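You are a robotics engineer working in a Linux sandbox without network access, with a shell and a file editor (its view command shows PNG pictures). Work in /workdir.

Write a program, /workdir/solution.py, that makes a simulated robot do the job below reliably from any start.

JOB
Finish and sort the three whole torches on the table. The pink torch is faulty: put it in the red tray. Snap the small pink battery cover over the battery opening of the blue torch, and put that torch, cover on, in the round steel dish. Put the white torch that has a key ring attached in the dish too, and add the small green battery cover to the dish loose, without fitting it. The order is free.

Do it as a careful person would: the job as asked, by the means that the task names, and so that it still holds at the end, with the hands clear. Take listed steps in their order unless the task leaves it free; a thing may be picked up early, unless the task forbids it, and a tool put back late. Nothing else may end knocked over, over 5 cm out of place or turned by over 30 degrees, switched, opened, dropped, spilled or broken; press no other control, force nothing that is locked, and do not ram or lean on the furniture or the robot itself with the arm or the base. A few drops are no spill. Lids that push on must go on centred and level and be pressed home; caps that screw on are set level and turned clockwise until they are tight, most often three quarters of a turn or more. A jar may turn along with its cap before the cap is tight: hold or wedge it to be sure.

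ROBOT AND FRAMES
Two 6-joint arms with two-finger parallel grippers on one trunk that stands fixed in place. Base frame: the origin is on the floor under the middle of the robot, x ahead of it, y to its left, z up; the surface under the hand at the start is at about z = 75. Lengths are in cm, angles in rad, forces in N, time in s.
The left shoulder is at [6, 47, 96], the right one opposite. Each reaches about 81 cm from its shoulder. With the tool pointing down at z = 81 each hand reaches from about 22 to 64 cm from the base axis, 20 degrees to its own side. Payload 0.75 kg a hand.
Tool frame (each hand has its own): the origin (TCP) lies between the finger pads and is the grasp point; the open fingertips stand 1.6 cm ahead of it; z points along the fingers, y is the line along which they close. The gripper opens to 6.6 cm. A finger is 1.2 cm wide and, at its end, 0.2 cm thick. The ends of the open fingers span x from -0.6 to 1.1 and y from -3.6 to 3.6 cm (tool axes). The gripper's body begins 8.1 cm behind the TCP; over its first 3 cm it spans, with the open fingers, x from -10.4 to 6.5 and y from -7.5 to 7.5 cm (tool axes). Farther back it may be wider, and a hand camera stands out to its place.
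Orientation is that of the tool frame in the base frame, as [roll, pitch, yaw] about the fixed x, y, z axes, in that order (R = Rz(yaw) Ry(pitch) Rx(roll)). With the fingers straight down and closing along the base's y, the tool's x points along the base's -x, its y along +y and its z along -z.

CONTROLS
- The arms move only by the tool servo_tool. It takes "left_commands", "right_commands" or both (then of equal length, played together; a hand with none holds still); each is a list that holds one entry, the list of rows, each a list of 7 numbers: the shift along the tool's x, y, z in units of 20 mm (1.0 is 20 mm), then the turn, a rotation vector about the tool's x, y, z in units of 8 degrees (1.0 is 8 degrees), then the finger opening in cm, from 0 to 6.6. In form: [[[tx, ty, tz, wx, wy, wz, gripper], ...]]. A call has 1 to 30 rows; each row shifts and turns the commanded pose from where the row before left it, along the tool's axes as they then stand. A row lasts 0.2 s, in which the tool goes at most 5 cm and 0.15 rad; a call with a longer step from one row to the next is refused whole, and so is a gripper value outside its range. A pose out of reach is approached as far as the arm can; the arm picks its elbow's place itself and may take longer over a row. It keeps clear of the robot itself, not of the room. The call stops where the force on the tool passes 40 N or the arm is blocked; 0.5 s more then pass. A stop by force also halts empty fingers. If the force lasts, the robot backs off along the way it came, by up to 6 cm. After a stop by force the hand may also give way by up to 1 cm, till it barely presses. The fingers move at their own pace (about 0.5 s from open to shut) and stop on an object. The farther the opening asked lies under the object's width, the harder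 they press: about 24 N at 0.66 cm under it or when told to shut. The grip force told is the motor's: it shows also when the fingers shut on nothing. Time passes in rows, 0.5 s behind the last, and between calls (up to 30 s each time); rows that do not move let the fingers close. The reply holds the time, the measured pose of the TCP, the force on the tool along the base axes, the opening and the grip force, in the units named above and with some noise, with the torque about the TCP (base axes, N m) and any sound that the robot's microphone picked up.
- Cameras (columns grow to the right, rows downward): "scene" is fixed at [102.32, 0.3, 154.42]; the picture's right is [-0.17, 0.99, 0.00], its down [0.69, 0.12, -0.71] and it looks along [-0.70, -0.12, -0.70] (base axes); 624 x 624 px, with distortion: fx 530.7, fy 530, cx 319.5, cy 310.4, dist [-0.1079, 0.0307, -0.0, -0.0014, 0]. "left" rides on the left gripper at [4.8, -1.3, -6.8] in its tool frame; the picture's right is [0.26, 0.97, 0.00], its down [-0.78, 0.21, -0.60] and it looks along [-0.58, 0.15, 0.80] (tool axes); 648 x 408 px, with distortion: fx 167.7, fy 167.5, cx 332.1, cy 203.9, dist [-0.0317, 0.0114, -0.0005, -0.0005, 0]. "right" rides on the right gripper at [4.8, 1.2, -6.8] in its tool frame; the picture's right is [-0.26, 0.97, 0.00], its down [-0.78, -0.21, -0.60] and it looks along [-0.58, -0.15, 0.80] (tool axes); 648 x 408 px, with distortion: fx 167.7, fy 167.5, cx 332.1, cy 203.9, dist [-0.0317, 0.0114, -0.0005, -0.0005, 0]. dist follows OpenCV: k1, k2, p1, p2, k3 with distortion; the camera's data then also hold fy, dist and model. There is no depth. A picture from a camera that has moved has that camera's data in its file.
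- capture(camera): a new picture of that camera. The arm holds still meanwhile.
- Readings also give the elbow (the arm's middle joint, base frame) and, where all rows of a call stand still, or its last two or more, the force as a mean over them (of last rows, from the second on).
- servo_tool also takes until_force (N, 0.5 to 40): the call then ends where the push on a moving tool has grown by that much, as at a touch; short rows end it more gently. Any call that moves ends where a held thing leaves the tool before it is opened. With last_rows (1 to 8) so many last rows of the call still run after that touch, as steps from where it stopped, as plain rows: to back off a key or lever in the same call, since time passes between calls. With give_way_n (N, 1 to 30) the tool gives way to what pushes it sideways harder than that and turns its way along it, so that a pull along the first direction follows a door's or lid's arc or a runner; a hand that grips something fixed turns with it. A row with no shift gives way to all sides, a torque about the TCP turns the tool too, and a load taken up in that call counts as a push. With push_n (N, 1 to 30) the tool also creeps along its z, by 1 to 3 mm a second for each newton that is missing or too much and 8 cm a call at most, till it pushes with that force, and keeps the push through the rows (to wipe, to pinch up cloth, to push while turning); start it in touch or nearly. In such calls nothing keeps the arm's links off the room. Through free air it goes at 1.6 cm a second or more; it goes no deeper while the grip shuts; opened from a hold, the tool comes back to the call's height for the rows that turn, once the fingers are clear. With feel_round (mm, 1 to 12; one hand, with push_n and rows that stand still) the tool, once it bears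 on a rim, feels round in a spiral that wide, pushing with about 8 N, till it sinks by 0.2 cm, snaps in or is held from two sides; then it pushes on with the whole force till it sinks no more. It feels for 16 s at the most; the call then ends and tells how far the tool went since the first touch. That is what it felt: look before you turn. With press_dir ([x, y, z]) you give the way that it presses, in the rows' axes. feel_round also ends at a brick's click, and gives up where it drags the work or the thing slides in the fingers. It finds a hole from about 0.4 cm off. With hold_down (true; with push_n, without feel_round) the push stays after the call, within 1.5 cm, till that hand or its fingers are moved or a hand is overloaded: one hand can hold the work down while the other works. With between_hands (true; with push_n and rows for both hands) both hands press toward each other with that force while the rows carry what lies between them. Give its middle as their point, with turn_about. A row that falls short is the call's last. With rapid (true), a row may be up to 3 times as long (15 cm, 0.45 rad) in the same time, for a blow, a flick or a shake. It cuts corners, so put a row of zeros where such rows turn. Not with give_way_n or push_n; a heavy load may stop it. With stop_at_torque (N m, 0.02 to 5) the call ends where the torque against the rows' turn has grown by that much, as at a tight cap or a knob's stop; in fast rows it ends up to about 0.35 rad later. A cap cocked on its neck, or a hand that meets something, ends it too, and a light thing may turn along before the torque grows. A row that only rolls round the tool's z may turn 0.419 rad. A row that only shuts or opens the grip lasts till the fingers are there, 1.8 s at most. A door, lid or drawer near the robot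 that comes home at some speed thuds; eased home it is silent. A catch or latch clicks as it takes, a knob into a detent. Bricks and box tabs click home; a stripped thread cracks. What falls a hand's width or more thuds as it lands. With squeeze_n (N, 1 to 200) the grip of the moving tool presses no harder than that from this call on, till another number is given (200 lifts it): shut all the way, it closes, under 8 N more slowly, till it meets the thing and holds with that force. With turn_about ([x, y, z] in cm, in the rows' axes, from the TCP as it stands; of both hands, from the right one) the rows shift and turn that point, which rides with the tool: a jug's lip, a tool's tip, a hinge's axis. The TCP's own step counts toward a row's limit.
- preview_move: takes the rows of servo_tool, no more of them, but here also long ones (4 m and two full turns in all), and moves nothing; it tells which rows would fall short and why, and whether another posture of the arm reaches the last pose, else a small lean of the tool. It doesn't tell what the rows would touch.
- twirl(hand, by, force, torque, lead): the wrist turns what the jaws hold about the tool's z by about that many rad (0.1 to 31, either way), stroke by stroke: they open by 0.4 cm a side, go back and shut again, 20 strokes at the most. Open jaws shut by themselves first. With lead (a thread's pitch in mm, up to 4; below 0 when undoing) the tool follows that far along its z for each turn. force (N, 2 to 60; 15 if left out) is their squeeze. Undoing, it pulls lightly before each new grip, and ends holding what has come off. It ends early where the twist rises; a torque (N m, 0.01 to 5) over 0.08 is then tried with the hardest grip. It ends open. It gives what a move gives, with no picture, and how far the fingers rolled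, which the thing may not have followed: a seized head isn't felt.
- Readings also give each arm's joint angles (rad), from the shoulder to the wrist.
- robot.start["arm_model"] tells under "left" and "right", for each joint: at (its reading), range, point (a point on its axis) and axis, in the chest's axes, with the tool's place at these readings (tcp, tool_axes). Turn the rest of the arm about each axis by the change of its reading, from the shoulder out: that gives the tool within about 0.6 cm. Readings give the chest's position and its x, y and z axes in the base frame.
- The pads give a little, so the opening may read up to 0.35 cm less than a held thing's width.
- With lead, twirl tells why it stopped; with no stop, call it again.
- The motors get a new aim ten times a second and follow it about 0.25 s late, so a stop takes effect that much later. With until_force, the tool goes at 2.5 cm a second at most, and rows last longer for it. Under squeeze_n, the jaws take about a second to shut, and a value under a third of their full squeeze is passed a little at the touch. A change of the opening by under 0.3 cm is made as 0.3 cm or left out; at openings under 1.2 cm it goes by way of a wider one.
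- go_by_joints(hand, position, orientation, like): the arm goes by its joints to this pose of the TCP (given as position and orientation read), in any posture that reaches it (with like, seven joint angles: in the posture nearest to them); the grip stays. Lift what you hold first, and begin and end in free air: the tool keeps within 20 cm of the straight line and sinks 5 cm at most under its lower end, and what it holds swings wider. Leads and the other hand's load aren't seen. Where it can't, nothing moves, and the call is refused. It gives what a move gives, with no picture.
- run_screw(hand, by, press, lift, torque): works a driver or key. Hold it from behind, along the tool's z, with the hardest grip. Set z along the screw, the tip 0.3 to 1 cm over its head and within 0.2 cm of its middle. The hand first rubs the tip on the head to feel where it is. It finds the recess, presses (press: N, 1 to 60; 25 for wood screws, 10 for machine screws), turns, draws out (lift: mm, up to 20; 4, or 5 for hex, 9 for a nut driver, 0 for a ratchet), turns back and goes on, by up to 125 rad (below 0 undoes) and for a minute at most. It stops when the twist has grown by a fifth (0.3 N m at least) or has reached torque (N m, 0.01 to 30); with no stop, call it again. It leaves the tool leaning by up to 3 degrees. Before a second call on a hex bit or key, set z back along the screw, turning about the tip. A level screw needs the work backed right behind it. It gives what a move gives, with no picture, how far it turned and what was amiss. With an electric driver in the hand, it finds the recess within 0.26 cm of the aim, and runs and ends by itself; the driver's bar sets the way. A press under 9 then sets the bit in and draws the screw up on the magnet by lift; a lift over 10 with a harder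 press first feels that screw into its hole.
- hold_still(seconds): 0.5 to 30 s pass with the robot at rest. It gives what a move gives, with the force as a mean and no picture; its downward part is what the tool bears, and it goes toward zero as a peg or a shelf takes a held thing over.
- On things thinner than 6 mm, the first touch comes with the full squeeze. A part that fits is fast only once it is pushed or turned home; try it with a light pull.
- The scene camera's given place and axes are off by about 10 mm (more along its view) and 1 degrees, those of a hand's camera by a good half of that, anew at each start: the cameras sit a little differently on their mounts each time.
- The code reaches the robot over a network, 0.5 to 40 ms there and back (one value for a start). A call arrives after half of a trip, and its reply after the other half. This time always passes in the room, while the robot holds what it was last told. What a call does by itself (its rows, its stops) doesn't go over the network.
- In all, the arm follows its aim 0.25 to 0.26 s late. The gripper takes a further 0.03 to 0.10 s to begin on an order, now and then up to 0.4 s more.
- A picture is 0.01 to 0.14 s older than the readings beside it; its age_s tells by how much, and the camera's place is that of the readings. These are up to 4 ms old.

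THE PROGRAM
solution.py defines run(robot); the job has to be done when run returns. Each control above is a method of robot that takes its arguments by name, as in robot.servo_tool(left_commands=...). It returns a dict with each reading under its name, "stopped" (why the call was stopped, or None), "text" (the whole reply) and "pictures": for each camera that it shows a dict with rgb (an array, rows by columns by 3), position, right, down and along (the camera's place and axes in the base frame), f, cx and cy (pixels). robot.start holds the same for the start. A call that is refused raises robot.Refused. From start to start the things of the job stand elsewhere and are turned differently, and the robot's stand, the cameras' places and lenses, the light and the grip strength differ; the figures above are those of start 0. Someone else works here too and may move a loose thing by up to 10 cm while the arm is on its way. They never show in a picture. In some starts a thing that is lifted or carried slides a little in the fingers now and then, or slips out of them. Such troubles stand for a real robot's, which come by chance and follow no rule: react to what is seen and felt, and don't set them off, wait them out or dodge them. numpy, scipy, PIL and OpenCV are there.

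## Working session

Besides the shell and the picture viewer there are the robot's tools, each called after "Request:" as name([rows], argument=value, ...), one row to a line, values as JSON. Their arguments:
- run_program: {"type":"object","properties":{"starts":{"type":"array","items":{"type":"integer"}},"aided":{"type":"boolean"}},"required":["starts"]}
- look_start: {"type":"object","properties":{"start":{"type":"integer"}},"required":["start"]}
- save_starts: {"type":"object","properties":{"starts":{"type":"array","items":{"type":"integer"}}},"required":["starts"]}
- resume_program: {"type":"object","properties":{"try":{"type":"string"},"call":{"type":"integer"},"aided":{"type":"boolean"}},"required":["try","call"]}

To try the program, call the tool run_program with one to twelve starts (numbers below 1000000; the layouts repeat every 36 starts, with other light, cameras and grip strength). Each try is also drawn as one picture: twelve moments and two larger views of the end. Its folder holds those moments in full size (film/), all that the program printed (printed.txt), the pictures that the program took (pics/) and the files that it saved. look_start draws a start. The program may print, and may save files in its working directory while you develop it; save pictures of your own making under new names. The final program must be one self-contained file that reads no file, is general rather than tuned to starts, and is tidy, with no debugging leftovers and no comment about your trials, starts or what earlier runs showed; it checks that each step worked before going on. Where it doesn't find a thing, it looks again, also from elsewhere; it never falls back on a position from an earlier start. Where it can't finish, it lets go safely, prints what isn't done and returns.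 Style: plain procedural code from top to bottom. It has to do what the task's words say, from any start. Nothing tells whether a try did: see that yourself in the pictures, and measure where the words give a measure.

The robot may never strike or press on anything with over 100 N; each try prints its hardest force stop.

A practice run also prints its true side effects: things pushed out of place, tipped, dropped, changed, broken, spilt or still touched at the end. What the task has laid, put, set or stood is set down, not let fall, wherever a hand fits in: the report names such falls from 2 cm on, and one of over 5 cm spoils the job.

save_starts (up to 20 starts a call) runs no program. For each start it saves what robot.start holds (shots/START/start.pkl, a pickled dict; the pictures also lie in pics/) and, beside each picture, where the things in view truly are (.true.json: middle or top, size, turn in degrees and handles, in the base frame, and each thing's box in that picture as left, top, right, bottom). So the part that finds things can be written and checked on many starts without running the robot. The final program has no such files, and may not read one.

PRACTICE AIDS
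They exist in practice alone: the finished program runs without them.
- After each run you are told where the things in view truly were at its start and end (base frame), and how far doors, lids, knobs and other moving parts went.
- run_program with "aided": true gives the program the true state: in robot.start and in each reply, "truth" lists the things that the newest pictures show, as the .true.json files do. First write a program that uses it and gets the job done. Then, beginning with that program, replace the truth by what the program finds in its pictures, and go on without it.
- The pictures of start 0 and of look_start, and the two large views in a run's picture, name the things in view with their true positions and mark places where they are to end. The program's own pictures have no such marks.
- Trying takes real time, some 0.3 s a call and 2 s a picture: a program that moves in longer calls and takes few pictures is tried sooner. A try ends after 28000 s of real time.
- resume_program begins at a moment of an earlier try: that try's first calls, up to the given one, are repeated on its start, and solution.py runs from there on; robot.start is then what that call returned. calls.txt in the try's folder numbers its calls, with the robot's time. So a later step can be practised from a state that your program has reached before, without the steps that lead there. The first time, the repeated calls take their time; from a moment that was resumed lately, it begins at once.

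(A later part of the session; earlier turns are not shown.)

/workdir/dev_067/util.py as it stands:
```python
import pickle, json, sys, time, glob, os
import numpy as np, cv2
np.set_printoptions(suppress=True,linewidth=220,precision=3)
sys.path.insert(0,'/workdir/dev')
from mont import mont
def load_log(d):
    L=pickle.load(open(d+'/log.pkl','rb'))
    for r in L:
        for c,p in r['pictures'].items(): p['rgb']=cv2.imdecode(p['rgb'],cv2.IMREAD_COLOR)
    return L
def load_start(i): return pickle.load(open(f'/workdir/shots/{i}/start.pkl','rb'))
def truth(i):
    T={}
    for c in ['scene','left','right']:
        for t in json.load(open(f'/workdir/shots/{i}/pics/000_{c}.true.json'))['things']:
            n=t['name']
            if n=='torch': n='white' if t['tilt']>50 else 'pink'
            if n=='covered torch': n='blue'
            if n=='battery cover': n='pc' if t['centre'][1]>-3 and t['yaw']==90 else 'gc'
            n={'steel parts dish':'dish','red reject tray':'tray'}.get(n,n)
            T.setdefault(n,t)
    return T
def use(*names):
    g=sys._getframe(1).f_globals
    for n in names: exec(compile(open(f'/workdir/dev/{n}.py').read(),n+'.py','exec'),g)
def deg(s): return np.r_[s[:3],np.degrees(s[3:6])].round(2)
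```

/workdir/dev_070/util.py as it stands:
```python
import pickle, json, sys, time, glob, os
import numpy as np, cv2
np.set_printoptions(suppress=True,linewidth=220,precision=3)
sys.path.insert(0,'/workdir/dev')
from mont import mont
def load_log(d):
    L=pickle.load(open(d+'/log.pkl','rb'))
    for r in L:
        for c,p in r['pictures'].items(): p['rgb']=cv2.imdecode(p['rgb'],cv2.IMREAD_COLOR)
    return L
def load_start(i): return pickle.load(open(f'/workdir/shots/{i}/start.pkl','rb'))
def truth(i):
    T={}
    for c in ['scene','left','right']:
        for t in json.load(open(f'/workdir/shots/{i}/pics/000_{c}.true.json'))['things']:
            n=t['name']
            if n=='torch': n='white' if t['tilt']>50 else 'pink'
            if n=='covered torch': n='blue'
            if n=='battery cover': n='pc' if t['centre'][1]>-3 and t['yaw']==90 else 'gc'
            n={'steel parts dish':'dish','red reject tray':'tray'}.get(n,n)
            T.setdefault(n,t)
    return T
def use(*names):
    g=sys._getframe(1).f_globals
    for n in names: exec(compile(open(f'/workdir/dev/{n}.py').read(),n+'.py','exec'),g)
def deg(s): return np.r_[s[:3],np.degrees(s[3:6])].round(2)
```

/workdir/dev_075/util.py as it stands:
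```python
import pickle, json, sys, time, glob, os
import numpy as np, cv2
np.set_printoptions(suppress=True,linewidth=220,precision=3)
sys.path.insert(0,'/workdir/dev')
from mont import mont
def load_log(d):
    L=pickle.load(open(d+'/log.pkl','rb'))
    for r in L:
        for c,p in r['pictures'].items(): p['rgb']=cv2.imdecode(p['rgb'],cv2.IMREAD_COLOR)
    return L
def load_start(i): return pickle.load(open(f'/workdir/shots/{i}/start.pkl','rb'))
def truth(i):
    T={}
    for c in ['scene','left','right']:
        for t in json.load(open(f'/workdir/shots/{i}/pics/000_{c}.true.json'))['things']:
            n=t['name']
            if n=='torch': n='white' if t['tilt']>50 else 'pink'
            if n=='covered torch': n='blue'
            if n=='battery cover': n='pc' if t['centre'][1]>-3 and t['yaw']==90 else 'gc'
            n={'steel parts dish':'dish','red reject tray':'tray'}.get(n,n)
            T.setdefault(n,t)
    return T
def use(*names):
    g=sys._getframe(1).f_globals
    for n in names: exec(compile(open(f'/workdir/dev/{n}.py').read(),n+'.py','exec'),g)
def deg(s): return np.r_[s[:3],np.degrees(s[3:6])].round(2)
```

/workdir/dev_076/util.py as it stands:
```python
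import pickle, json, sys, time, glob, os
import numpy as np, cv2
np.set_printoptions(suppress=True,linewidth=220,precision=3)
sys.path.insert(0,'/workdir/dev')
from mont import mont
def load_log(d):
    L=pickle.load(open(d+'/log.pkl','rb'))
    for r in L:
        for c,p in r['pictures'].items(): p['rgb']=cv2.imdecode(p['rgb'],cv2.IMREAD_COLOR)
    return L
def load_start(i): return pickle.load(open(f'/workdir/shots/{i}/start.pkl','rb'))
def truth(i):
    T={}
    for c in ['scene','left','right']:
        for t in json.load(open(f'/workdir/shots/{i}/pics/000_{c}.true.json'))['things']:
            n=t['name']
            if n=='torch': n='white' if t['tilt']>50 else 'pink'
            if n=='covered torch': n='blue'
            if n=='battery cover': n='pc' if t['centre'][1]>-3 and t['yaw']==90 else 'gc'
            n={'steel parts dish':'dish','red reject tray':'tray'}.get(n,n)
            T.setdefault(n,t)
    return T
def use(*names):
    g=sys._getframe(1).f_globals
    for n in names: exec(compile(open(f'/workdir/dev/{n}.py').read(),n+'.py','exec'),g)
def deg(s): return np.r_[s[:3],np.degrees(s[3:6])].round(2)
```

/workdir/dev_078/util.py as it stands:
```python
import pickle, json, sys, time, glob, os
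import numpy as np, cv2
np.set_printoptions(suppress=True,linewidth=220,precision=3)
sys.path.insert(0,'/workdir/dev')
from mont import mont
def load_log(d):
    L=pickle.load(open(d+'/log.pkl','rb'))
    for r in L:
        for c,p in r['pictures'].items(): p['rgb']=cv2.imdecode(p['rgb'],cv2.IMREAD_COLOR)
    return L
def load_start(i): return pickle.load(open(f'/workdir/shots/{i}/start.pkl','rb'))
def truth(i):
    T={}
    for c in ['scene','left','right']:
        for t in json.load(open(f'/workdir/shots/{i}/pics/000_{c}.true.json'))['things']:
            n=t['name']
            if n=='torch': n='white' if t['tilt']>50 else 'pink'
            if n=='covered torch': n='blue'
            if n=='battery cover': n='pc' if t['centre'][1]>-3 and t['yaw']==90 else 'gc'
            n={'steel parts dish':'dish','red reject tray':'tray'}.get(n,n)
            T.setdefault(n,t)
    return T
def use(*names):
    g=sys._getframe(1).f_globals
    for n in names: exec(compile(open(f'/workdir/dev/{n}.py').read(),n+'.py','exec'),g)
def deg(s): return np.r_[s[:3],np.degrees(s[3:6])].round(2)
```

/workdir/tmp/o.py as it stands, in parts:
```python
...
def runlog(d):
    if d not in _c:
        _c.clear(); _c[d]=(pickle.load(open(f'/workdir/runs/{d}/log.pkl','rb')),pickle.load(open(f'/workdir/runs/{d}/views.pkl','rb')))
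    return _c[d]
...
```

```bash
cd /workdir; W=170 tmp/t.sh 082_start1037 100 150; cat dev/plan.py
```

```text
103  shut 2.45 2.76 [ 0.12  0.    0.05 -0.   -0.1   0.  ]
103 put in white torch <[ 48.89 -24.49  79.33] [-175.  -25.   14.]>
120   sight dish 0.86 <[ 48.03 -26.55  75.  ] [  0.  -1. -15.]>
120   sight white torch 0.63 <[ 47.99 -24.1   76.2 ] [97. -0. -3.]> 0.62 [55.34 38.09] 0.61 [ 64.97 -46.43]
120   sight green cover 0.72 <[74.25 17.14 75.  ] [  0.   0. 122.]> 0.61 [61.28 13.72] 0.56 [61.34 10.85]
120 SORTED white torch True True
120 reach pink cover 0.4 0.4
123 confirm pink cover 0.93 [162] <[30.43 -0.21 75.  ] [-0. -0. 90.]>
123 pick right pink cover (0, 0, 0, -0.2) 1.27
129  hollow 0.015
130 reach pink cover 0.8 0.4
130 reach blue torch 1.1 1.8
133 !! stopped in row 30 (left hand): the force on the tool passed its limit at 40 N 
140   sight blue torch 0.65 <[62.16 12.29 76.2 ] [ 98.   0. -60.]>


# ---------------------------------------------------------------- planning grips and places
# A grip style is (bearing, pitch, roll, place): the way from the thing's +x in which the hand's camera lies, the
# lean of the fingers toward the thing's +x and toward its +y (all in degrees), and the x at which they take it.

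BY_THE_HEAD = [(bearing, pitch, side * roll, place + 0.005 * abs(pitch))       # clear of the torch's button
               for bearing, place in ((0, 2.4), (180, 2.2)) for pitch in (0, 15, -15, 30, -30)
               for side, roll in [(1, 0), *product((1, -1), (8, 15, 21, 26, 30, 34, 38, 42))]]
BY_THE_EDGES = [*product((0, 180), (0, 12, -12, 24, -24), [0], [-0.2])]
FROM_TAIL = [(0, 40, 0, -1.1)]                   # leaves the battery opening free for the other hand
FROM_SQUARE_END = [(180, -24, 0, -0.2)]          # faces that grip
UPENDING = [*product([0], (24, 32, 40), [0], [-1.1])]      # grips in which a torch can be stood on its lens
OVERTURNING = [(180, -40, 0, 0.6), (0, 40, 0, -0.6)]       # grips in which a cover can be stood on end
HOVER = 9.0                                      # how far back the hand looks before it takes a thing
CARRY = 4.7                                      # height of a carried thing's lowest point
FLOOR = 0.4                                      # height of the vessels' floors
OUT_OF_REACH = 100.0                             # the cost of a pose that can't be had
MIDDLE = np.array([32.0, -2.0])                  # both arms reach here with ease
TRUNK_EDGE = np.array([17.5, 83.3])              # x and z of the upper front edge of the robot's trunk
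COLUMN = 11.0                                    # radius of the column under a shoulder
GUARDED = [(x * (1 + 0.25 * back), y * (4.9 + 0.17 * back), -back)     # what the robot keeps free round the fingers
           for back, x, y in product((1, 3, 5, 7), (-1, 1), (-1, 1))]


def hand_points(opening):
    """Points on the fingers and on the gripper's body, in the tool frame."""
    fingers = [(x, side * (opening / 2 + y), TIP - back) for back in np.arange(0, 9.7, 0.6) for side in (-1, 1)
               for x in np.linspace(-0.5 - min(0.35 * back, 2), 0.5 + 0.17 * back, 3)
               for y in (0, min(0.2 + 0.45 * back, 3))]
    rail = [(x, y, -8.1) for x in (-4, -2, 0, 2.5) for y in np.linspace(-7.5, 7.5, 11)]
    housing = [(x, y, -8.1) for x in np.linspace(-10.4, 6.5, 13) for y in np.linspace(-3, 3, 5)]
    housing += [(-10.4, y, z) for z in (-9.5, -11) for y in np.linspace(-3, 3, 5)]
    return np.array(fingers + rail + housing)


def rest_of(thing, pose):
    """The way of resting that comes nearest to a pose; for a torch on its lens, standing."""
    if thing["flat"]:
        return HOLLOW_UP if is_hollow_up(pose) else DOME_UP
    return STANDING if is_on_lens(pose) else max(thing["rests"], key=lambda rest: rest[2, :3] @ pose[2, :3])


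def make_grip(thing, pose, style):
    """The tool's pose in the thing's frame for a grip style, with the thing's width and the opening to come with."""
    rest = rest_of(thing, pose)
    bearing, pitch, roll = np.radians(style[:3])
    facing = turn([roll, 0, 0]) @ hand(np.zeros(3), bearing + np.pi, [pitch, 0])[:3, :3]
    tool = frame(carry(rest, [style[3], 0, 0.12]), facing)
    skin = carry(inv(tool) @ rest, thing["shape"]["skin"])
    width = np.ptp(skin[np.abs(skin[:, 0]) < 0.8, 1])
    opening = width + 1.4 - abs(roll)
    tool = backed(tool, 0.7)
    lowest = carry(tool, [(x, y * (opening / 2 + 0.2), TIP) for x in (-0.5, 0.5) for y in (-1, 1)])[:, 2].min()
    tool = backed(tool, max((0 if thing["flat"] else 0.25 - 0.4 * abs(roll)) - lowest, 0) / -tool[2, 2])
    return {"tool": inv(rest) @ tool, "width": width, "opening": opening, "rest": rest, "style": style,
            "cost": 1.5 * pitch ** 2 + 10 * roll ** 2}


def is_within(thing, vessel):
    return thing["pose"] is not None and vessel["pose"] is not None and distance(thing["pose"], vessel["pose"]) < 5


def obstacles(world, besides, target=None):
    """A search tree over the known things and the hands that hold one, besides one thing.
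    A vessel counts as filled to its rim unless it is the target or has that thing in it."""
    clouds = [np.zeros((1, 3))]
    for thing in world["things"].values():
        if thing["pose"] is not None and thing is not besides:
            clouds.append(carry(thing["pose"], thing["shape"]["skin"]))
            if "mouth" in thing["shape"] and thing is not target and not is_within(besides, thing):
                clouds.append(carry(thing["pose"], thing["shape"]["mouth"]))
    for arm in world["arms"]:
        if arm["load"] and arm["load"]["thing"] is not besides:
            clouds.append(carry(tool_pose(arm), hand_points(arm["opening"])))
    return cKDTree(np.vstack(clouds))


def crowding(tree, points, margin):
    """The cost of points that come within a margin of the obstacles; the closest one counts most."""
    closeness = np.maximum(1 - tree.query(points, distance_upper_bound=margin)[0] / margin, 0)
    return float((closeness ** 2).sum() + 12 * closeness.max() ** 3)


def pose_cost(arm, pose, points, tree):
    """How awkward a tool pose is: far out, crowded, near the robot's own body, or with the gripper's body over
    the table's outskirts."""
    body = carry(pose, points)
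    guarded = np.vstack([body, carry(pose, GUARDED)])
    off_robot = min(np.linalg.norm(np.maximum(guarded[:, ::2] - TRUNK_EDGE, 0), axis=1).min(),
                    np.linalg.norm(guarded[:, :2] - shoulder(arm), axis=1).min() - COLUMN)
    if stretch(arm, pose) > 0.985 or off_robot < 0.4 or body[points[:, 2] < -2, 2].min() < TABLE + 0.8:
        return OUT_OF_REACH
    outlying = np.linalg.norm(carry(pose, [-10, 0, -8])[:2] - MIDDLE) - np.linalg.norm(pose[:2, 3] - MIDDLE)
    return ((max(stretch(arm, pose) - 0.89, 0) / 0.06) ** 2 + 2 * max(2.7 - off_robot, 0) ** 2
            + 0.02 * (outlying + 16) + crowding(tree, body, 1.0))


def cheapest(options):
    """Of (cost, pairs of an arm and a tool pose, anything) the cheapest whose poses the joints can take, or None."""
    for option in sorted((option for option in options if option[0] < OUT_OF_REACH), key=lambda option: option[0]):
        if all(joints_for(arm, pose) is not None for arm, pose in option[1]):
            return option
    return None


def approach(arm, tool, points, tree):
    """The cost of taking a thing with the tool at a pose, and the poses that the arm needs for it."""
    cost = 0
    for back in (0, HOVER / 2, HOVER):
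        cost = max(cost, pose_cost(arm, backed(tool, back), points, tree)) if cost < OUT_OF_REACH else cost
    return cost, [(arm, tool), (arm, backed(tool, HOVER)), (arm, raised(tool, CARRY))]


def best_grip(arm, thing, styles, tree):
    """The cost of the best of these styles for taking a thing, and that grip. A fumble counts against a style."""
    options = []
    for style in UPENDING if styles is BY_THE_HEAD and is_on_lens(thing["pose"]) else styles:
        grip = make_grip(thing, thing["pose"], style)
        cost, needs = approach(arm, thing["pose"] @ grip["tool"], hand_points(grip["opening"]), tree)
        options.append((cost + grip["cost"] + 2.5 * thing["fumbles"].count((arm["side"], style)), needs, grip))
    best = cheapest(options)
    return (best[0], best[2]) if best else (OUT_OF_REACH, None)


def lowest_point(load, tool):
    return carry(tool @ load["pose"], load["thing"]["shape"]["skin"])[:, 2].min()


def table_places(world, thing, rest, yaws=ALL_ROUND[::2], next_step=lambda pose, tree: (0, [])):
    """Options for a thing's pose on free spots in front of the robot; next_step tells the cost of what is to
    follow there, and the tool poses that it needs."""
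    tree, places = obstacles(world, thing), []
    for spot in level_grid((28, -20), (7, 17), 2.0, TABLE).reshape(-1, 3):
        room = tree.query(spot + [0, 0, 2])[0]
        for yaw in yaws if room > 0.5 * thing["length"] + 1.2 else ():
            pose = on_table(*spot[:2], yaw) @ rest
            cost, needs = next_step(pose, tree)
            places.append((cost + 0.04 * np.linalg.norm(spot[:2] - MIDDLE) + 0.2 * max(7 - room, 0), needs, pose))
    return [place for place in places if place[0] < OUT_OF_REACH]


def places_to_take(world, thing, rest, arm, style):
    """Options for a thing's pose at which an arm can then take it in a style, even if it turns a little."""
    grip = make_grip(thing, rest, style)
    points = hand_points(grip["opening"] + 1)

    def taking(pose, tree):
        costs, needs = zip(*(approach(arm, nudged(pose, [0, 0, 0, 0, 0, swing]) @ grip["tool"], points, tree)
                             for swing in (0, -0.4, 0.4)))
        return max(costs), sum(needs, [])

    return table_places(world, thing, rest, ALL_ROUND, taking)


def place_on_table(world, arm, places):
    """The one of these places at which the arm best sets its load down, or None."""
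    load = arm["load"]
    tree, points, options = obstacles(world, load["thing"]), hand_points(arm["opening"] + 2), []
    for cost, needs, pose in places:
        tool = pose @ inv(load["pose"])
        own_cost, own_needs = approach(arm, tool, points, tree)
        turning = np.linalg.norm(gap(tool_pose(arm), tool)[3:])
        options.append((cost + own_cost + 0.1 * turning, own_needs + needs, pose))
    best = cheapest(options)
    return best[2] if best else None


def place_in_vessel(world, arm, vessel, aside):
    """The tool pose for setting the load down in a vessel, pointing away from the arm and `aside` (cm) of the
    middle, or None where the arm doesn't reach it."""
    load = arm["load"]
    tree, points, options = obstacles(world, load["thing"], vessel), hand_points(arm["opening"] + 0.6), []
    middle = vessel["pose"][:2, 3]
    outward = middle - shoulder(arm)
    outward /= np.linalg.norm(outward)
    across = np.array([-outward[1], outward[0]])
    yaw, lean = yaw_and_lean(load["rest"] @ load["tool"])
    for swing in ALL_ROUND:
        for kept, extra in ((1, 0), (0.65, 0), (0.3, 0), (0.3, 0.15), (0.3, 0.3), (0, 0), (0, 0.45)):
            tool = hand(np.zeros(3), yaw + swing, kept * turn([0, 0, swing])[:2, :2] @ lean + extra * outward)
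            pose = tool @ load["pose"]
            height = TABLE + FLOOR + 0.2 - lowest_point(load, tool)
            fall = height + pose[2, 3] - TABLE - FLOOR - load["thing"]["level"]
            turning = abs(wrapped(yaw + swing - yaw_and_lean(tool_pose(arm))[0]))
            astray = 3 * (pose[:2, 0] @ across) ** 2 + 0.15 * turning + 1.5 * max(fall - 0.4, 0) ** 2
            for step in ((0, 0), (0.8, 0), (-0.8, 0), (0, 0.6), (0, -0.6)) if astray < 6 else ():
                spot = middle + step[0] * outward + (aside + step[1]) * across
                tool = frame([*(spot - pose[:2, 3]), height], tool[:3, :3])
                cost = pose_cost(arm, tool, points, tree) + astray + 0.3 * np.linalg.norm(step)
                cost += 0.3 * crowding(tree, carry(tool @ load["pose"], load["thing"]["shape"]["skin"]), 0.5)
                options.append((cost, [(arm, tool), (arm, raised(tool, CARRY))], tool))
    best = cheapest(options)
    return best[2] if best else None
```

```bash
cd /workdir; W=200 tmp/t.sh 082_start1037 130 175; sed -n 130,142p runs/082_start1037/calls.txt | cut -c1-260; cat dev/arm.py; cat dev/kin.py
```

```text
130 reach pink cover 0.8 0.4
130 reach blue torch 1.1 1.8
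133 !! stopped in row 30 (left hand): the force on the tool passed its limit at 40 N 
140   sight blue torch 0.65 <[62.16 12.29 76.2 ] [ 98.   0. -60.]>
155   sight blue torch 0.83 <[ 22.01 -18.09  76.49] [ -1.   7. 172.]>
158 confirm blue torch 0.82 [123] <[ 21.99 -18.15  76.5 ] [  0.   7. 172.]>
158 pick right blue torch (0, 40, 0, -1.1) 2.36
167  shut 2.16 2.36 [-0.03  0.   -0.04 -0.    0.1   0.  ]
168  window 0.39796883
130 317.5 s servo_tool
131 324.4 s servo_tool
132 328.1 s servo_tool
133 335.0 s servo_tool
134 336.1 s servo_tool
135 338.7 s servo_tool
136 345.2 s servo_tool
137 346.0 s servo_tool
138 349.9 s servo_tool
139 349.9 s capture
140 354.1 s servo_tool
141 361.7 s servo_tool
142 361.7 s capture


# ---------------------------------------------------------------- moving an arm
# The joints are soft and have friction: a joint rests `sag` off its aim, and trails it by `band`
# against the way it last went. Both are learnt while moving and taken out of the commands.
# `drift` is the step from the pose that is read to where the hand camera shows the tool to be.

STRAIGHT_DOWN = np.diag([-1.0, 1.0, -1.0])
JOINT_STEP = np.array([0.05, 0.045, 0.06, 0.09, 0.09, 0.13])      # rad in one row
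WIDE = 6.6


def make_arm(robot, side, sounds):
    chain = make_chain(robot.start, side)
    arm = {"robot": robot, "side": side, "chain": chain, "joints": chain["at"], "grip": WIDE, "drift": np.zeros(6),
           "sag": np.array([0, 0.012, 0.005, 0, 0, 0]), "band": np.array([3, 17, 9, 7, 4, 3]) / 1000,
           "doubt": np.tile(np.diag([0.008, 0.004]) ** 2, (6, 1, 1)), "sounds": sounds, "load": None}
    take_readings(arm, robot.start)
    arm["aim"] = arm["read"]
    arm["mount"] = arm["given mount"] = inv(arm["read"]) @ make_view(robot.start["pictures"][side])["given"]
    return arm


def take_readings(arm, reply):
    side = arm["side"]
    arm["read"] = frame(reply[side + "_position"], Rotation.from_euler("xyz", reply[side + "_orientation"]).as_matrix())
    angles = np.array(reply[side + "_joint angles"])[arm["chain"]["real"]]
    solved = solve_joints(arm["chain"], arm["read"], angles)
    arm["joints"] = angles if solved is None else solved
    arm["opening"], arm["force"] = reply[side + "_opening"], np.array(reply[side + "_force"])


def tool_pose(arm):
    """Where the tool truly is."""
    return nudged(arm["read"], arm["drift"])


def hand(position, yaw, lean=(0, 0)):
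    """A tool pose: fingers down and turned by yaw, then leant so that they point toward lean (x, y in rad)."""
    return frame(position, turn([lean[1], -lean[0], 0]) @ turn([0, 0, yaw]) @ STRAIGHT_DOWN)


def yaw_and_lean(pose):
    along = pose[:3, 2]
    flat = np.linalg.norm(along[:2])
    lean = along[:2] / max(flat, 1e-9) * np.arctan2(flat, -along[2])
    upright = turn([-lean[1], lean[0], 0]) @ pose[:3, :3] @ STRAIGHT_DOWN
    return np.arctan2(upright[1, 0], upright[0, 0]), lean


def wrapped(angle):
    return (angle + np.pi) % (2 * np.pi) - np.pi


def raised(pose, height):
    return frame(pose[:3, 3] + [0, 0, height], pose[:3, :3])


def backed(pose, length):
    return pose @ frame([0, 0, -length])


def within_range(chain, angles, margin):
    return angles is not None and bool(np.all((angles > chain["range"][:, 0] + margin)
                                              & (angles < chain["range"][:, 1] - margin)))


def shoulder(arm):
    """Where the arm's upright axis stands."""
    return arm["chain"]["points"][0, :2]


def stretch(arm, pose):
    """How far the wrist is from the shoulder at a tool pose, as a share of the straight arm."""
    root, elbow, _, wrist = arm["chain"]["points"][1:5]
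    back = carry(inv(arm["chain"]["tool"]), wrist)
    length = np.linalg.norm(elbow - root) + np.linalg.norm(wrist - elbow)
    return np.linalg.norm(carry(pose, back) - root) / length


def is_untwisted(angles):
    """Whether the wrist is bent its usual way, clear of the straight posture in which it flips."""
    return angles[4] > 0.2 and abs(angles[3]) < 1.6


def joints_for(arm, pose):
    """The joint angles for a tool pose, or None where it is out of reach."""
    chain = arm["chain"]
    if stretch(arm, pose) > 0.985:
        return None
    outward = pose[:2, 3] - shoulder(arm)
    seed = np.array([np.arctan2(outward[1], outward[0]) * chain["axes"][0, 2], 0.5, 1.4, 0, 1.2, 0])
    upright = forward(chain, seed)
    seed[5] = wrapped(yaw_and_lean(pose)[0] - yaw_and_lean(upright[0])[0]) * np.sign(upright[1][5, 5])
    angles = solve_joints(chain, pose, seed)
    if angles is not None:
        angles[5] = wrapped(angles[5])
    return angles if within_range(chain, angles, 0.12) and is_untwisted(angles) else None


def joint_path(arm, start, angles, end, step):
    """Joint angles along the straight way between two read poses, with the wrist turning whichever
    way its range allows; None where there is no such way."""
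    (yaw, lean), (end_yaw, end_lean) = yaw_and_lean(start), yaw_and_lean(end)
    short = wrapped(end_yaw - yaw)
    for swing in (short, short - np.copysign(2 * np.pi, short)):
        count = int(np.ceil(max(np.linalg.norm(end[:3, 3] - start[:3, 3]) / step, abs(swing) / 0.12,
                                np.linalg.norm(end_lean - lean) / 0.07, 1)))
        path = [angles]
        for part in np.arange(1, count + 1) / count:
            pose = hand(start[:3, 3] + part * (end[:3, 3] - start[:3, 3]), yaw + part * swing,
                        lean + part * (end_lean - lean))
            solved = solve_joints(arm["chain"], pose, path[-1])
            if not (within_range(arm["chain"], solved, 0.01) or part < 0.2 and solved is not None):
                break
            pieces = int(np.ceil(max(np.max(np.abs(solved - path[-1]) / JOINT_STEP), 1)))
            path += list(np.linspace(path[-1], solved, pieces + 1)[1:])
        else:
            return path[1:]
    return None


def rows_between(start, aims, grip):
    """servo_tool rows that take the commanded pose through the aims, and the pose after each row."""
    rows, poses = [], []
    for aim in aims:
        whole = gap(start, aim)
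        count = int(np.ceil(max(np.linalg.norm(whole[:3]) / 4.8, np.linalg.norm(whole[3:]) / 0.145, 1)))
        for _ in range(count):
            step = start[:3, :3].T @ (whole / count).reshape(2, 3).T
            rows.append([*map(float, step[:, 0] / 2), *map(float, step[:, 1] / np.radians(8)), float(grip)])
            start = nudged(start, whole / count)
            poses.append(start)
    return rows, poses


def send(arm, aims, **options):
    """Commands the aims one after the other; tells whether all were played."""
    rows, poses = rows_between(arm["aim"], aims, arm["grip"])
    for first in range(0, len(rows), 30):
        try:
            reply = arm["robot"].servo_tool(**{arm["side"] + "_commands": [rows[first:first + 30]]}, **options)
        except arm["robot"].Refused:
            return False
        take_readings(arm, reply)
        arm["aim"] = poses[:first + 30][-1]
        arm["sounds"] += [line for line in reply["text"].splitlines() if line.startswith("heard")]
        if reply["stopped"] or "out of reach" in reply["text"]:
            arm["aim"] = arm["read"] if reply["stopped"] else forward(arm["chain"], arm["joints"] - arm["sag"])[0]
            arm["doubt"][:, 0, 0] += 0.01 ** 2
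            return False
    return True


def follow(arm, path):
    """Leads the joints along a path, ahead by their friction, then eases the aims to where they rest."""
    start, anchor, way, aims = arm["joints"], arm["joints"], np.zeros(6), []
    for angles in path:
        moving = np.abs(angles - anchor) > 0.0008
        way = np.where(moving, np.sign(angles - anchor), way)
        anchor = np.where(moving, angles, anchor)
        led = angles - arm["sag"] + way * arm["band"]
        aims.append(forward(arm["chain"], led)[0])
    if not send(arm, aims + [aims[-1]] * 3 + [forward(arm["chain"], path[-1] - arm["sag"])[0]]):
        return False
    travel = min(np.abs(path[-1] - start)[:5].max(), 0.5)
    arm["doubt"] += np.diag([0.02 * travel + 0.0005, 0.004 * travel + 0.0002]) ** 2
    for joint in np.flatnonzero(way):
        sight, doubt = np.array([1, -way[joint]]), arm["doubt"][joint]
        surprise = arm["joints"][joint] - path[-1][joint]
        gain = doubt @ sight / (sight @ doubt @ sight + 0.002 ** 2)
        arm["sag"][joint] += gain[0] * surprise
        arm["band"][joint] = max(arm["band"][joint] + gain[1] * surprise, 0.001)
        doubt -= np.outer(gain, sight @ doubt)
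    return True


def move(arm, *poses, step=2.0):
    """Takes the tool through true poses in straight lines; tells whether it got through."""
    start, path = arm["read"], [arm["joints"]]
    for pose in poses:
        end = nudged(pose, -arm["drift"])
        piece = joint_path(arm, start, path[-1], end, step)
        if piece is None:
            return False
        start, path = end, path + piece
    return follow(arm, path[1:])


def settle(arm, pose, tolerance=0.08, moves=3):
    """Moves to a pose again and again until the readings agree with it; tells whether the moves got through."""
    for _ in range(moves):
        if not move(arm, pose):
            return False
        if np.linalg.norm(gap(tool_pose(arm), pose)[:3]) < tolerance:
            break
    return True


def creep(arm, pose):
    """Edges down to a nearby pose in small corrections, which friction upsets least."""
    for _ in range(12):
        miss = gap(tool_pose(arm), pose)
        if np.linalg.norm(miss[:2]) < 0.05 and miss[2] > -0.12:
            return
        step = np.r_[0.5 * miss[:2], np.clip(0.6 * miss[2], -0.2, 0.15), 0.15 * miss[3:]]
        if not send(arm, [nudged(arm["aim"], step)]):
            return


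def relax(arm):
    """Stops pushing on whatever the tool touches."""
    follow(arm, [arm["joints"]])


def set_grip(arm, opening, squeeze=200):
    """Opens or shuts the fingers, with the arm at rest."""
    arm["grip"] = min(opening, WIDE)
    if not send(arm, [arm["aim"]] * (3 if squeeze > 8 else 8), squeeze_n=squeeze):
        relax(arm)


# ---------------------------------------------------------------- arm kinematics

def make_chain(start, side):
    """The arm's six real joints in the base frame."""
    model = start["arm_model"][side]
    chest = frame(start["chest position"], np.array(start["chest axes"], float).T)
    real = [i for i, axis in enumerate(model["axis"]) if np.linalg.norm(axis) > 0.5]
    axes = np.array(model["axis"], float)[real] @ chest[:3, :3].T
    tool = frame(model["tcp"], Rotation.from_matrix(np.array(model["tool_axes"], float).T).as_matrix())
    return {"real": real, "at": np.array(model["at"])[real], "range": np.array(model["range"])[real],
            "points": carry(chest, np.array(model["point"])[real]), "tool": chest @ tool,
            "axes": axes / np.linalg.norm(axes, axis=1, keepdims=True)}


def forward(chain, angles):
    """The tool's pose at these joint angles, its Jacobian (cm and rad per rad) and the places of the joints."""
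    moved, points, axes = np.eye(4), [], []
    for point, axis, change in zip(chain["points"], chain["axes"], angles - chain["at"]):
        points.append(carry(moved, point))
        axes.append(moved[:3, :3] @ axis)
        spin = cv2.Rodrigues(axis * change)[0]
        moved = moved @ frame(point - spin @ point, spin)
    tool = moved @ chain["tool"]
    return tool, np.c_[np.cross(axes, tool[:3, 3] - np.array(points)), axes].T, points


def solve_joints(chain, pose, seed):
    """Joint angles near the seed that give the pose, or None."""
    angles, weight = np.array(seed, float), np.array([1, 1, 1, 20, 20, 20])
    for _ in range(40):
        tool, jacobian, _ = forward(chain, angles)
        miss = gap(tool, pose) * weight
        if np.linalg.norm(miss) < 0.003:
            return angles
        jacobian = jacobian * weight[:, None]
        step = np.linalg.solve(jacobian.T @ jacobian + 0.5 * np.eye(6), jacobian.T @ miss)
        angles += step / max(1, np.abs(step).max() / 0.4)
    return None
```

```bash
cd /workdir; grep -n -E "^(12[89]|13[0-9]) |blue torch" runs/082_start1037/trace.txt | cut -c1-260 | head -30; cat dev/spy.py; cat tmp/o.py
```

```text
8:29   sight blue torch 0.64 <[62.12 12.29 76.2 ] [ 98.  -0. -64.]> 0.6 [48.27 33.62]
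33:61   sight blue torch 0.65 <[62.14 12.29 76.2 ] [ 98.  -0. -63.]> 0.56 [ 64.76 -46.3 ]
59:90   changed blue torch 0.0
86:120   changed blue torch 0.0
97:129  near True [104] 0.98 <[30.42 -0.21 75.  ] [-0. -0. 90.]>
98:129  hollow 0.015
99:130 reach pink cover 0.8 0.4
100:130 reach blue torch 1.1 1.8
101:133 !! stopped in row 30 (left hand): the force on the tool passed its limit at 40 N (the readings are from after the stop); the commanded pose is now the measured one
102:140   sight blue torch 0.65 <[62.16 12.29 76.2 ] [ 98.   0. -60.]>
103:142   sight blue torch
104:144   sight blue torch
105:146   sight blue torch
106:148   sight blue torch
107:149   sight blue torch
108:151   sight blue torch
109:155   sight blue torch 0.83 <[ 22.01 -18.09  76.49] [ -1.   7. 172.]>
110:158 confirm blue torch 0.82 [123] <[ 21.99 -18.15  76.5 ] [  0.   7. 172.]>
111:158 pick right blue torch (0, 40, 0, -1.1) 2.36
148:253 put in blue torch <[ 47.81 -28.95  79.02] [180. -26.  30.]>
162:270   sight blue torch 0.65 <[62.19 12.27 76.2 ] [ 98.  -0. -62.]> 0.6 [48.27 33.65]
167:270 SORTED blue torch True True


# ---- development only
import pickle, time, os, traceback
np.set_printoptions(suppress=True,linewidth=220,precision=2)
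LOG=[]; OUT=open('trace.txt','w'); QUIET=[0]
def fmt(a):
    if isinstance(a,tuple): return ' '.join(map(fmt,a))
    if isinstance(a,np.ndarray) and a.shape==(4,4): return '<%s %s>'%(a[:3,3],np.degrees(Rotation.from_matrix(a[:3,:3]).as_euler('xyz')).round(0))
    if isinstance(a,np.ndarray) and a.shape==(6,): return str(np.r_[a[:3],np.degrees(a[3:]).round(1)])
    return str(a)
def trace(*a): print(len(LOG)-1,*map(fmt,a),file=OUT,flush=True)
def log(tag,r,**extra):
    d={k:v for k,v in r.items() if k not in('pictures',)}
    d['pictures']={c:{k:(cv2.imencode('.png',v)[1] if k=='rgb' else v) for k,v in p.items()} for c,p in r.get('pictures',{}).items()}
    d['tag']=tag; d.update(extra); LOG.append(d)
def unlog(d):
    r={k:v for k,v in d.items() if k not in('tag','args')}
    r['pictures']={c:{k:(cv2.imdecode(v,cv2.IMREAD_COLOR) if k=='rgb' else v) for k,v in p.items()} for c,p in d['pictures'].items()}
    return r
class Spy:
    def __init__(s,robot):
        s.robot=robot; s.start=robot.start; s.Refused=robot.Refused; s.old=[]
        if robot.start['clock']>0.5 and 'FRESH' not in globals():
            d,n=open('/workdir/dev/replay.txt').read().split(); s.old=pickle.load(open(f'/workdir/runs/{d}/log.pkl','rb'))[:int(n)+1]; s.start=unlog(s.old[0])
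        log('start',s.start)
    def __getattr__(s,name):
        def f(**k):
            if len(LOG)<len(s.old):
                d=s.old[len(LOG)]; r=unlog(d)
                if d['tag']!=name or repr(d['args'])!=repr(k): trace('MISMATCH',name,d['tag'])
                if d['tag']!=name: raise RuntimeError('replay')
            else: r=getattr(s.robot,name)(**k)
            log(name,r,args=k)
            ex=[l for l in r['text'].split('\n') if not l.startswith(('left_','right_','chest','clock','left joints','right joints','taken','stops so far'))]
            if ex: trace('!!',' | '.join(ex)[:200])
            if r.get('truth') and name=='capture' and k['camera']!='scene':
                p=np.array(r['pictures'][k['camera']]['position'][:2])
                t=[(t['name'][:3],*t['centre'],t['yaw'],t['tilt']) for t in r['truth'] if t['name'] in('covered torch','torch','battery cover') and np.linalg.norm(p-t['centre'][:2])<11]
                if t: trace('      T',t)
            return r
        return f
VIEWS={}; WORLD=[]
_look,_survey,_run=look,survey,run
def look(world,arm):
    v=_look(world,arm); VIEWS[len(LOG)-1]=dict(pose=v['pose'],mount=arm['mount'],located=v['located'],load=arm['load'] and arm['load']['pose']); return v
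def survey(world):
    _survey(world); WORLD.append(world); trace('map',len(world['map']))
def run(robot):
    t=time.time()
    try: _run(Spy(robot))
    except Done:
        try: after(WORLD[0])
        except Exception: traceback.print_exc(); traceback.print_exc(file=OUT)
    except Exception: traceback.print_exc(); traceback.print_exc(file=OUT)
    trace('real time',round(time.time()-t))
    pickle.dump(LOG,open('log.pkl','wb'))
    pickle.dump(dict(views=VIEWS,map=[{k:w[k] for k in('rgb','lens','dist','pose','given')} for w in WORLD[0]['map']] if WORLD else None),open('views.pkl','wb'))
class Done(Exception): pass
def save(world,name):
    rb=world['robot']; world['robot']=None
    for a in world['arms']: a['robot']=None
    w=dict(world,**{v:{k:world[v][k] for k in('rgb','lens','dist','pose','given','fixed')} for v in('view','first view')},things={k:dict({f:t[f] for f in('pose','misses','origin','fumbles') if f in t},vessel=t['vessel'] and t['vessel']['name']) for k,t in world['things'].items()},arms=[dict(a,load=a['load'] and dict(a['load'],thing=a['load']['thing']['name'])) for a in world['arms']],map=[{k:w[k] for k in('rgb','lens','dist','pose','given')} for w in world['map']])
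    pickle.dump(w,open(name+'.pkl','wb')); world['robot']=rb
    for a in world['arms']: a['robot']=rb
    trace('STATE',name) if not name.startswith('after') else None
def restore(robot,path):
    w=pickle.load(open('/workdir/runs/'+path+'.pkl','rb')); w['robot']=robot; T=make_things()
    for k,t in T.items(): t.update(w['things'][k])
    w['things']=T
    for t in T.values(): t['vessel']=t['vessel'] and T[t['vessel']]
    for a in w['arms']:
        a['robot']=robot
        if a['load']: a['load']['thing']=T[a['load']['thing']]
    WORLD.append(w); return w
SKIP=()
def after(world): pass
import warnings; warnings.filterwarnings("ignore",message="Gimbal")
import sys,re,glob; sys.path.insert(0,'/workdir/dev')
from util import *
use('geo','kin','arm','reg','fing','shape','models','col','find','see','plan','act','job')
def trace(*a): pass
_c={}
def runlog(d):
    if d not in _c:
        _c.clear(); _c[d]=(pickle.load(open(f'/workdir/runs/{d}/log.pkl','rb')),pickle.load(open(f'/workdir/runs/{d}/views.pkl','rb')))
    return _c[d]
def getview(d,n):
    L,V=runlog(d); cam,p=list(L[n]['pictures'].items())[0]; v=make_view(dict(p,rgb=cv2.imdecode(p['rgb'],cv2.IMREAD_COLOR)))
    v['pose']=V['map'][0]['pose'] if cam=='scene' else V['views'][n]['pose']; return v
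def parse(l):
    x=list(map(float,re.findall(r'-?[\d.]+',l[l.index('<'):l.index('>')]))); return frame(x[:3],Rotation.from_euler('xyz',x[3:],degrees=True).as_matrix())
def crop(v,img,pt,w=60,size=300,poses=(),shape=None):
    c=project(v,np.array(pt,float)); s=size/w
    M=np.float32([[s,0,size/2-s*c[0]],[0,s,size/2-s*c[1]]])
    if img.ndim==2: img=cv2.cvtColor(np.uint8(np.clip(img,0,255)),cv2.COLOR_GRAY2BGR)
    else: img=np.ascontiguousarray(img[...,::-1])
    o=cv2.warpAffine(img,M,(size,size),flags=cv2.INTER_CUBIC)
    for q,col in zip(poses,((0,255,255),(0,0,255),(0,255,0))):
        for p in project(v,carry(q,outline(shape,q,v)[:,:3])): cv2.circle(o,tuple(np.int32(M@[*p,1])),1,col,-1)
    return o
def sp(p): return '%s %s'%(p[:3,3].round(2),np.degrees(Rotation.from_matrix(p[:3,:3]).as_euler('xyz')).round(0)) if p is not None else None
import warnings; warnings.filterwarnings("ignore",message="Gimbal")
```

```bash
cd /workdir; ls runs/082_start1037/film; python - <<'E'
import sys; sys.path.insert(0,'tmp')
from o import *
L,V=runlog('082_start1037')
for n in range(129,139):
    d=L[n]; print(n,d['tag'],d['clock'],d['left_position'],np.degrees(d['left_orientation']).round(0),d['left_force'],d['left_elbow'],d['left_joint angles'],d['stopped'])
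E
ls runs/082_start1037/pics | grep scene.png
```

```text
00_0s.png
01_34s.png
02_69s.png
03_113s.png
04_142s.png
05_183s.png
06_215s.png
07_262s.png
08_324s.png
09_399s.png
10_492s.png
11_576s.png
000_scene.png
036_scene.png
076_scene.png
110_scene.png
144_scene.png
167_scene.png
305_scene.pngTraceback (most recent call last):
  File "<stdin>", line 5, in <module>
KeyError: 'clock'
```

View /workdir/runs/082_start1037/pics/000_scene.png

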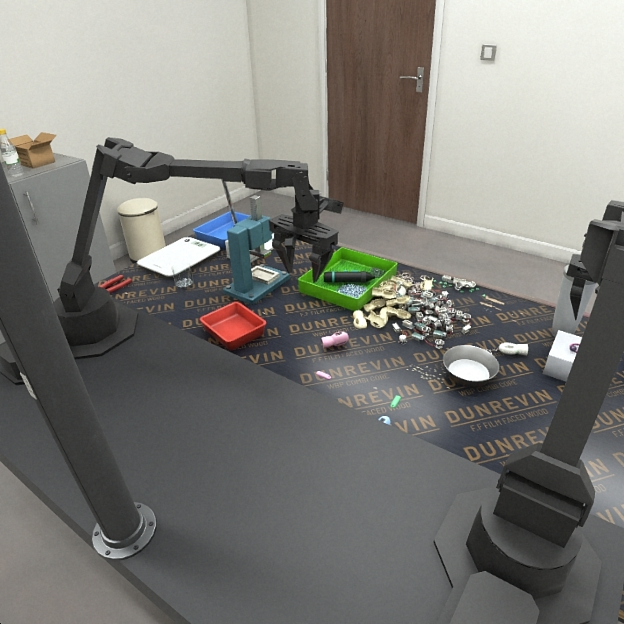

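```bash
cd /workdir; python - <<'E'
import sys; sys.path.insert(0,'tmp')
from o import *
L,V=runlog('082_start1037')
for n in range(129,139):
    d=L[n]
    if 'left_position' in d: print(n,d['tag'],d['left_position'],np.degrees(d['left_orientation']).round(0),d['left_force'],d['left_elbow'],d['left_joint angles'],d['stopped'], list(d['args'])[0], len(list(d['args'].values())[0][0]))
print(L[133]['text'])
E
cat runs/082_start1037/printed.txt; ls runs/082_start1037/
```

```text
130 servo_tool [28.23, 37.28, 100.19] [ 179.    1. -176.] [0.5, 0.5, 0.6] [1.2, 49.18, 126.1] [0.428, -0.37, 0.0, 2.142, -0.017, 1.361, 0.504] None right_commands 9
131 servo_tool [28.23, 37.28, 100.19] [ 179.    1. -176.] [0.0, 0.2, -0.7] [1.2, 49.18, 126.1] [0.428, -0.37, 0.0, 2.142, -0.017, 1.361, 0.504] None right_commands 30
132 servo_tool [28.23, 37.28, 100.19] [ 179.    1. -176.] [0.0, 0.8, 0.2] [1.2, 49.18, 126.1] [0.428, -0.37, 0.0, 2.142, -0.017, 1.361, 0.504] None right_commands 16
133 servo_tool [51.98, 23.12, 90.28] [-166.  -21.  -90.] [-1.4, -0.6, 1.9] [22.01, 40.4, 121.2] [0.391, 0.405, 0.0, 1.607, 0.33, 0.777, 1.819] stopped in row 30 (left hand): the force on the tool passed its limit at 40 N (the readings are from after the stop); the commanded pose is now the measured one left_commands 30
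134 servo_tool [51.95, 23.1, 90.29] [-166.  -21.  -90.] [-7.1, 1.5, -1.6] [22.01, 40.4, 121.2] [0.391, 0.405, 0.0, 1.607, 0.332, 0.778, 1.815] None left_commands 3
135 servo_tool [50.73, 25.3, 97.75] [-167.  -21.  -90.] [8.1, -1.9, 0.7] [18.9, 42.2, 123.29] [0.356, 0.269, 0.0, 1.55, 0.29, 0.99, 1.854] None left_commands 10
136 servo_tool [28.01, 37.27, 100.63] [ 179.    1. -176.] [11.0, -4.4, 3.0] [0.79, 49.39, 125.97] [0.436, -0.384, 0.0, 2.138, -0.024, 1.374, 0.508] None left_commands 30
137 servo_tool [28.04, 37.16, 100.63] [ 179.    2. -176.] [1.7, -1.4, 2.0] [0.79, 49.39, 125.97] [0.44, -0.384, 0.0, 2.138, -0.024, 1.37, 0.511] None left_commands 1
138 servo_tool [28.02, 37.11, 100.63] [ 180.    1. -176.] [0.0, -1.0, 0.7] [0.79, 49.39, 125.97] [0.436, -0.384, 0.0, 2.138, -0.017, 1.37, 0.508] None right_commands 17
clock: 335.0
left_position: [51.98, 23.12, 90.28]
left_orientation: [-2.894, -0.366, -1.566]
left_force: [-1.4, -0.6, 1.9]
left_wrist_torque: [0.68, -0.24, 0.28]
left_opening: 4.63
left_grasp_force: 0.0
left_joint angles: [0.391, 0.405, 0.0, 1.607, 0.33, 0.777, 1.819]
left_elbow: [22.01, 40.4, 121.2]
right_position: [28.02, -37.32, 101.02]
right_orientation: [-3.124, 0.028, 3.101]
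right_force: [-1.7, -0.7, -1.5]
right_wrist_torque: [0.04, -0.23, -0.02]
right_opening: 2.64
right_grasp_force: 0.1
right_joint angles: [0.436, -0.389, 0.0, 2.129, -0.028, 1.386, 0.482]
right_elbow: [0.69, -49.52, 126.0]
left joints allow a turn about the tool's z of: [4.887, -1.222]
chest position: [-0.01, -0.03, 96.0]
chest axes: [[1.0, -0.0001, 0.0001], [0.0001, 1.0, 0.0001], [-0.0001, -0.0001, 1.0]]
stops so far: 1, the hardest at 40 N
stopped in row 30 (left hand): the force on the tool passed its limit at 40 N (the readings are from after the stop); the commanded pose is now the measured one
after121.pkl
after271.pkl
after62.pkl
after91.pkl
ahead.pkl
calls.txt
film
film.png
log.pkl
pics
printed.txt
solution.py
trace.txt
views.pkl
```

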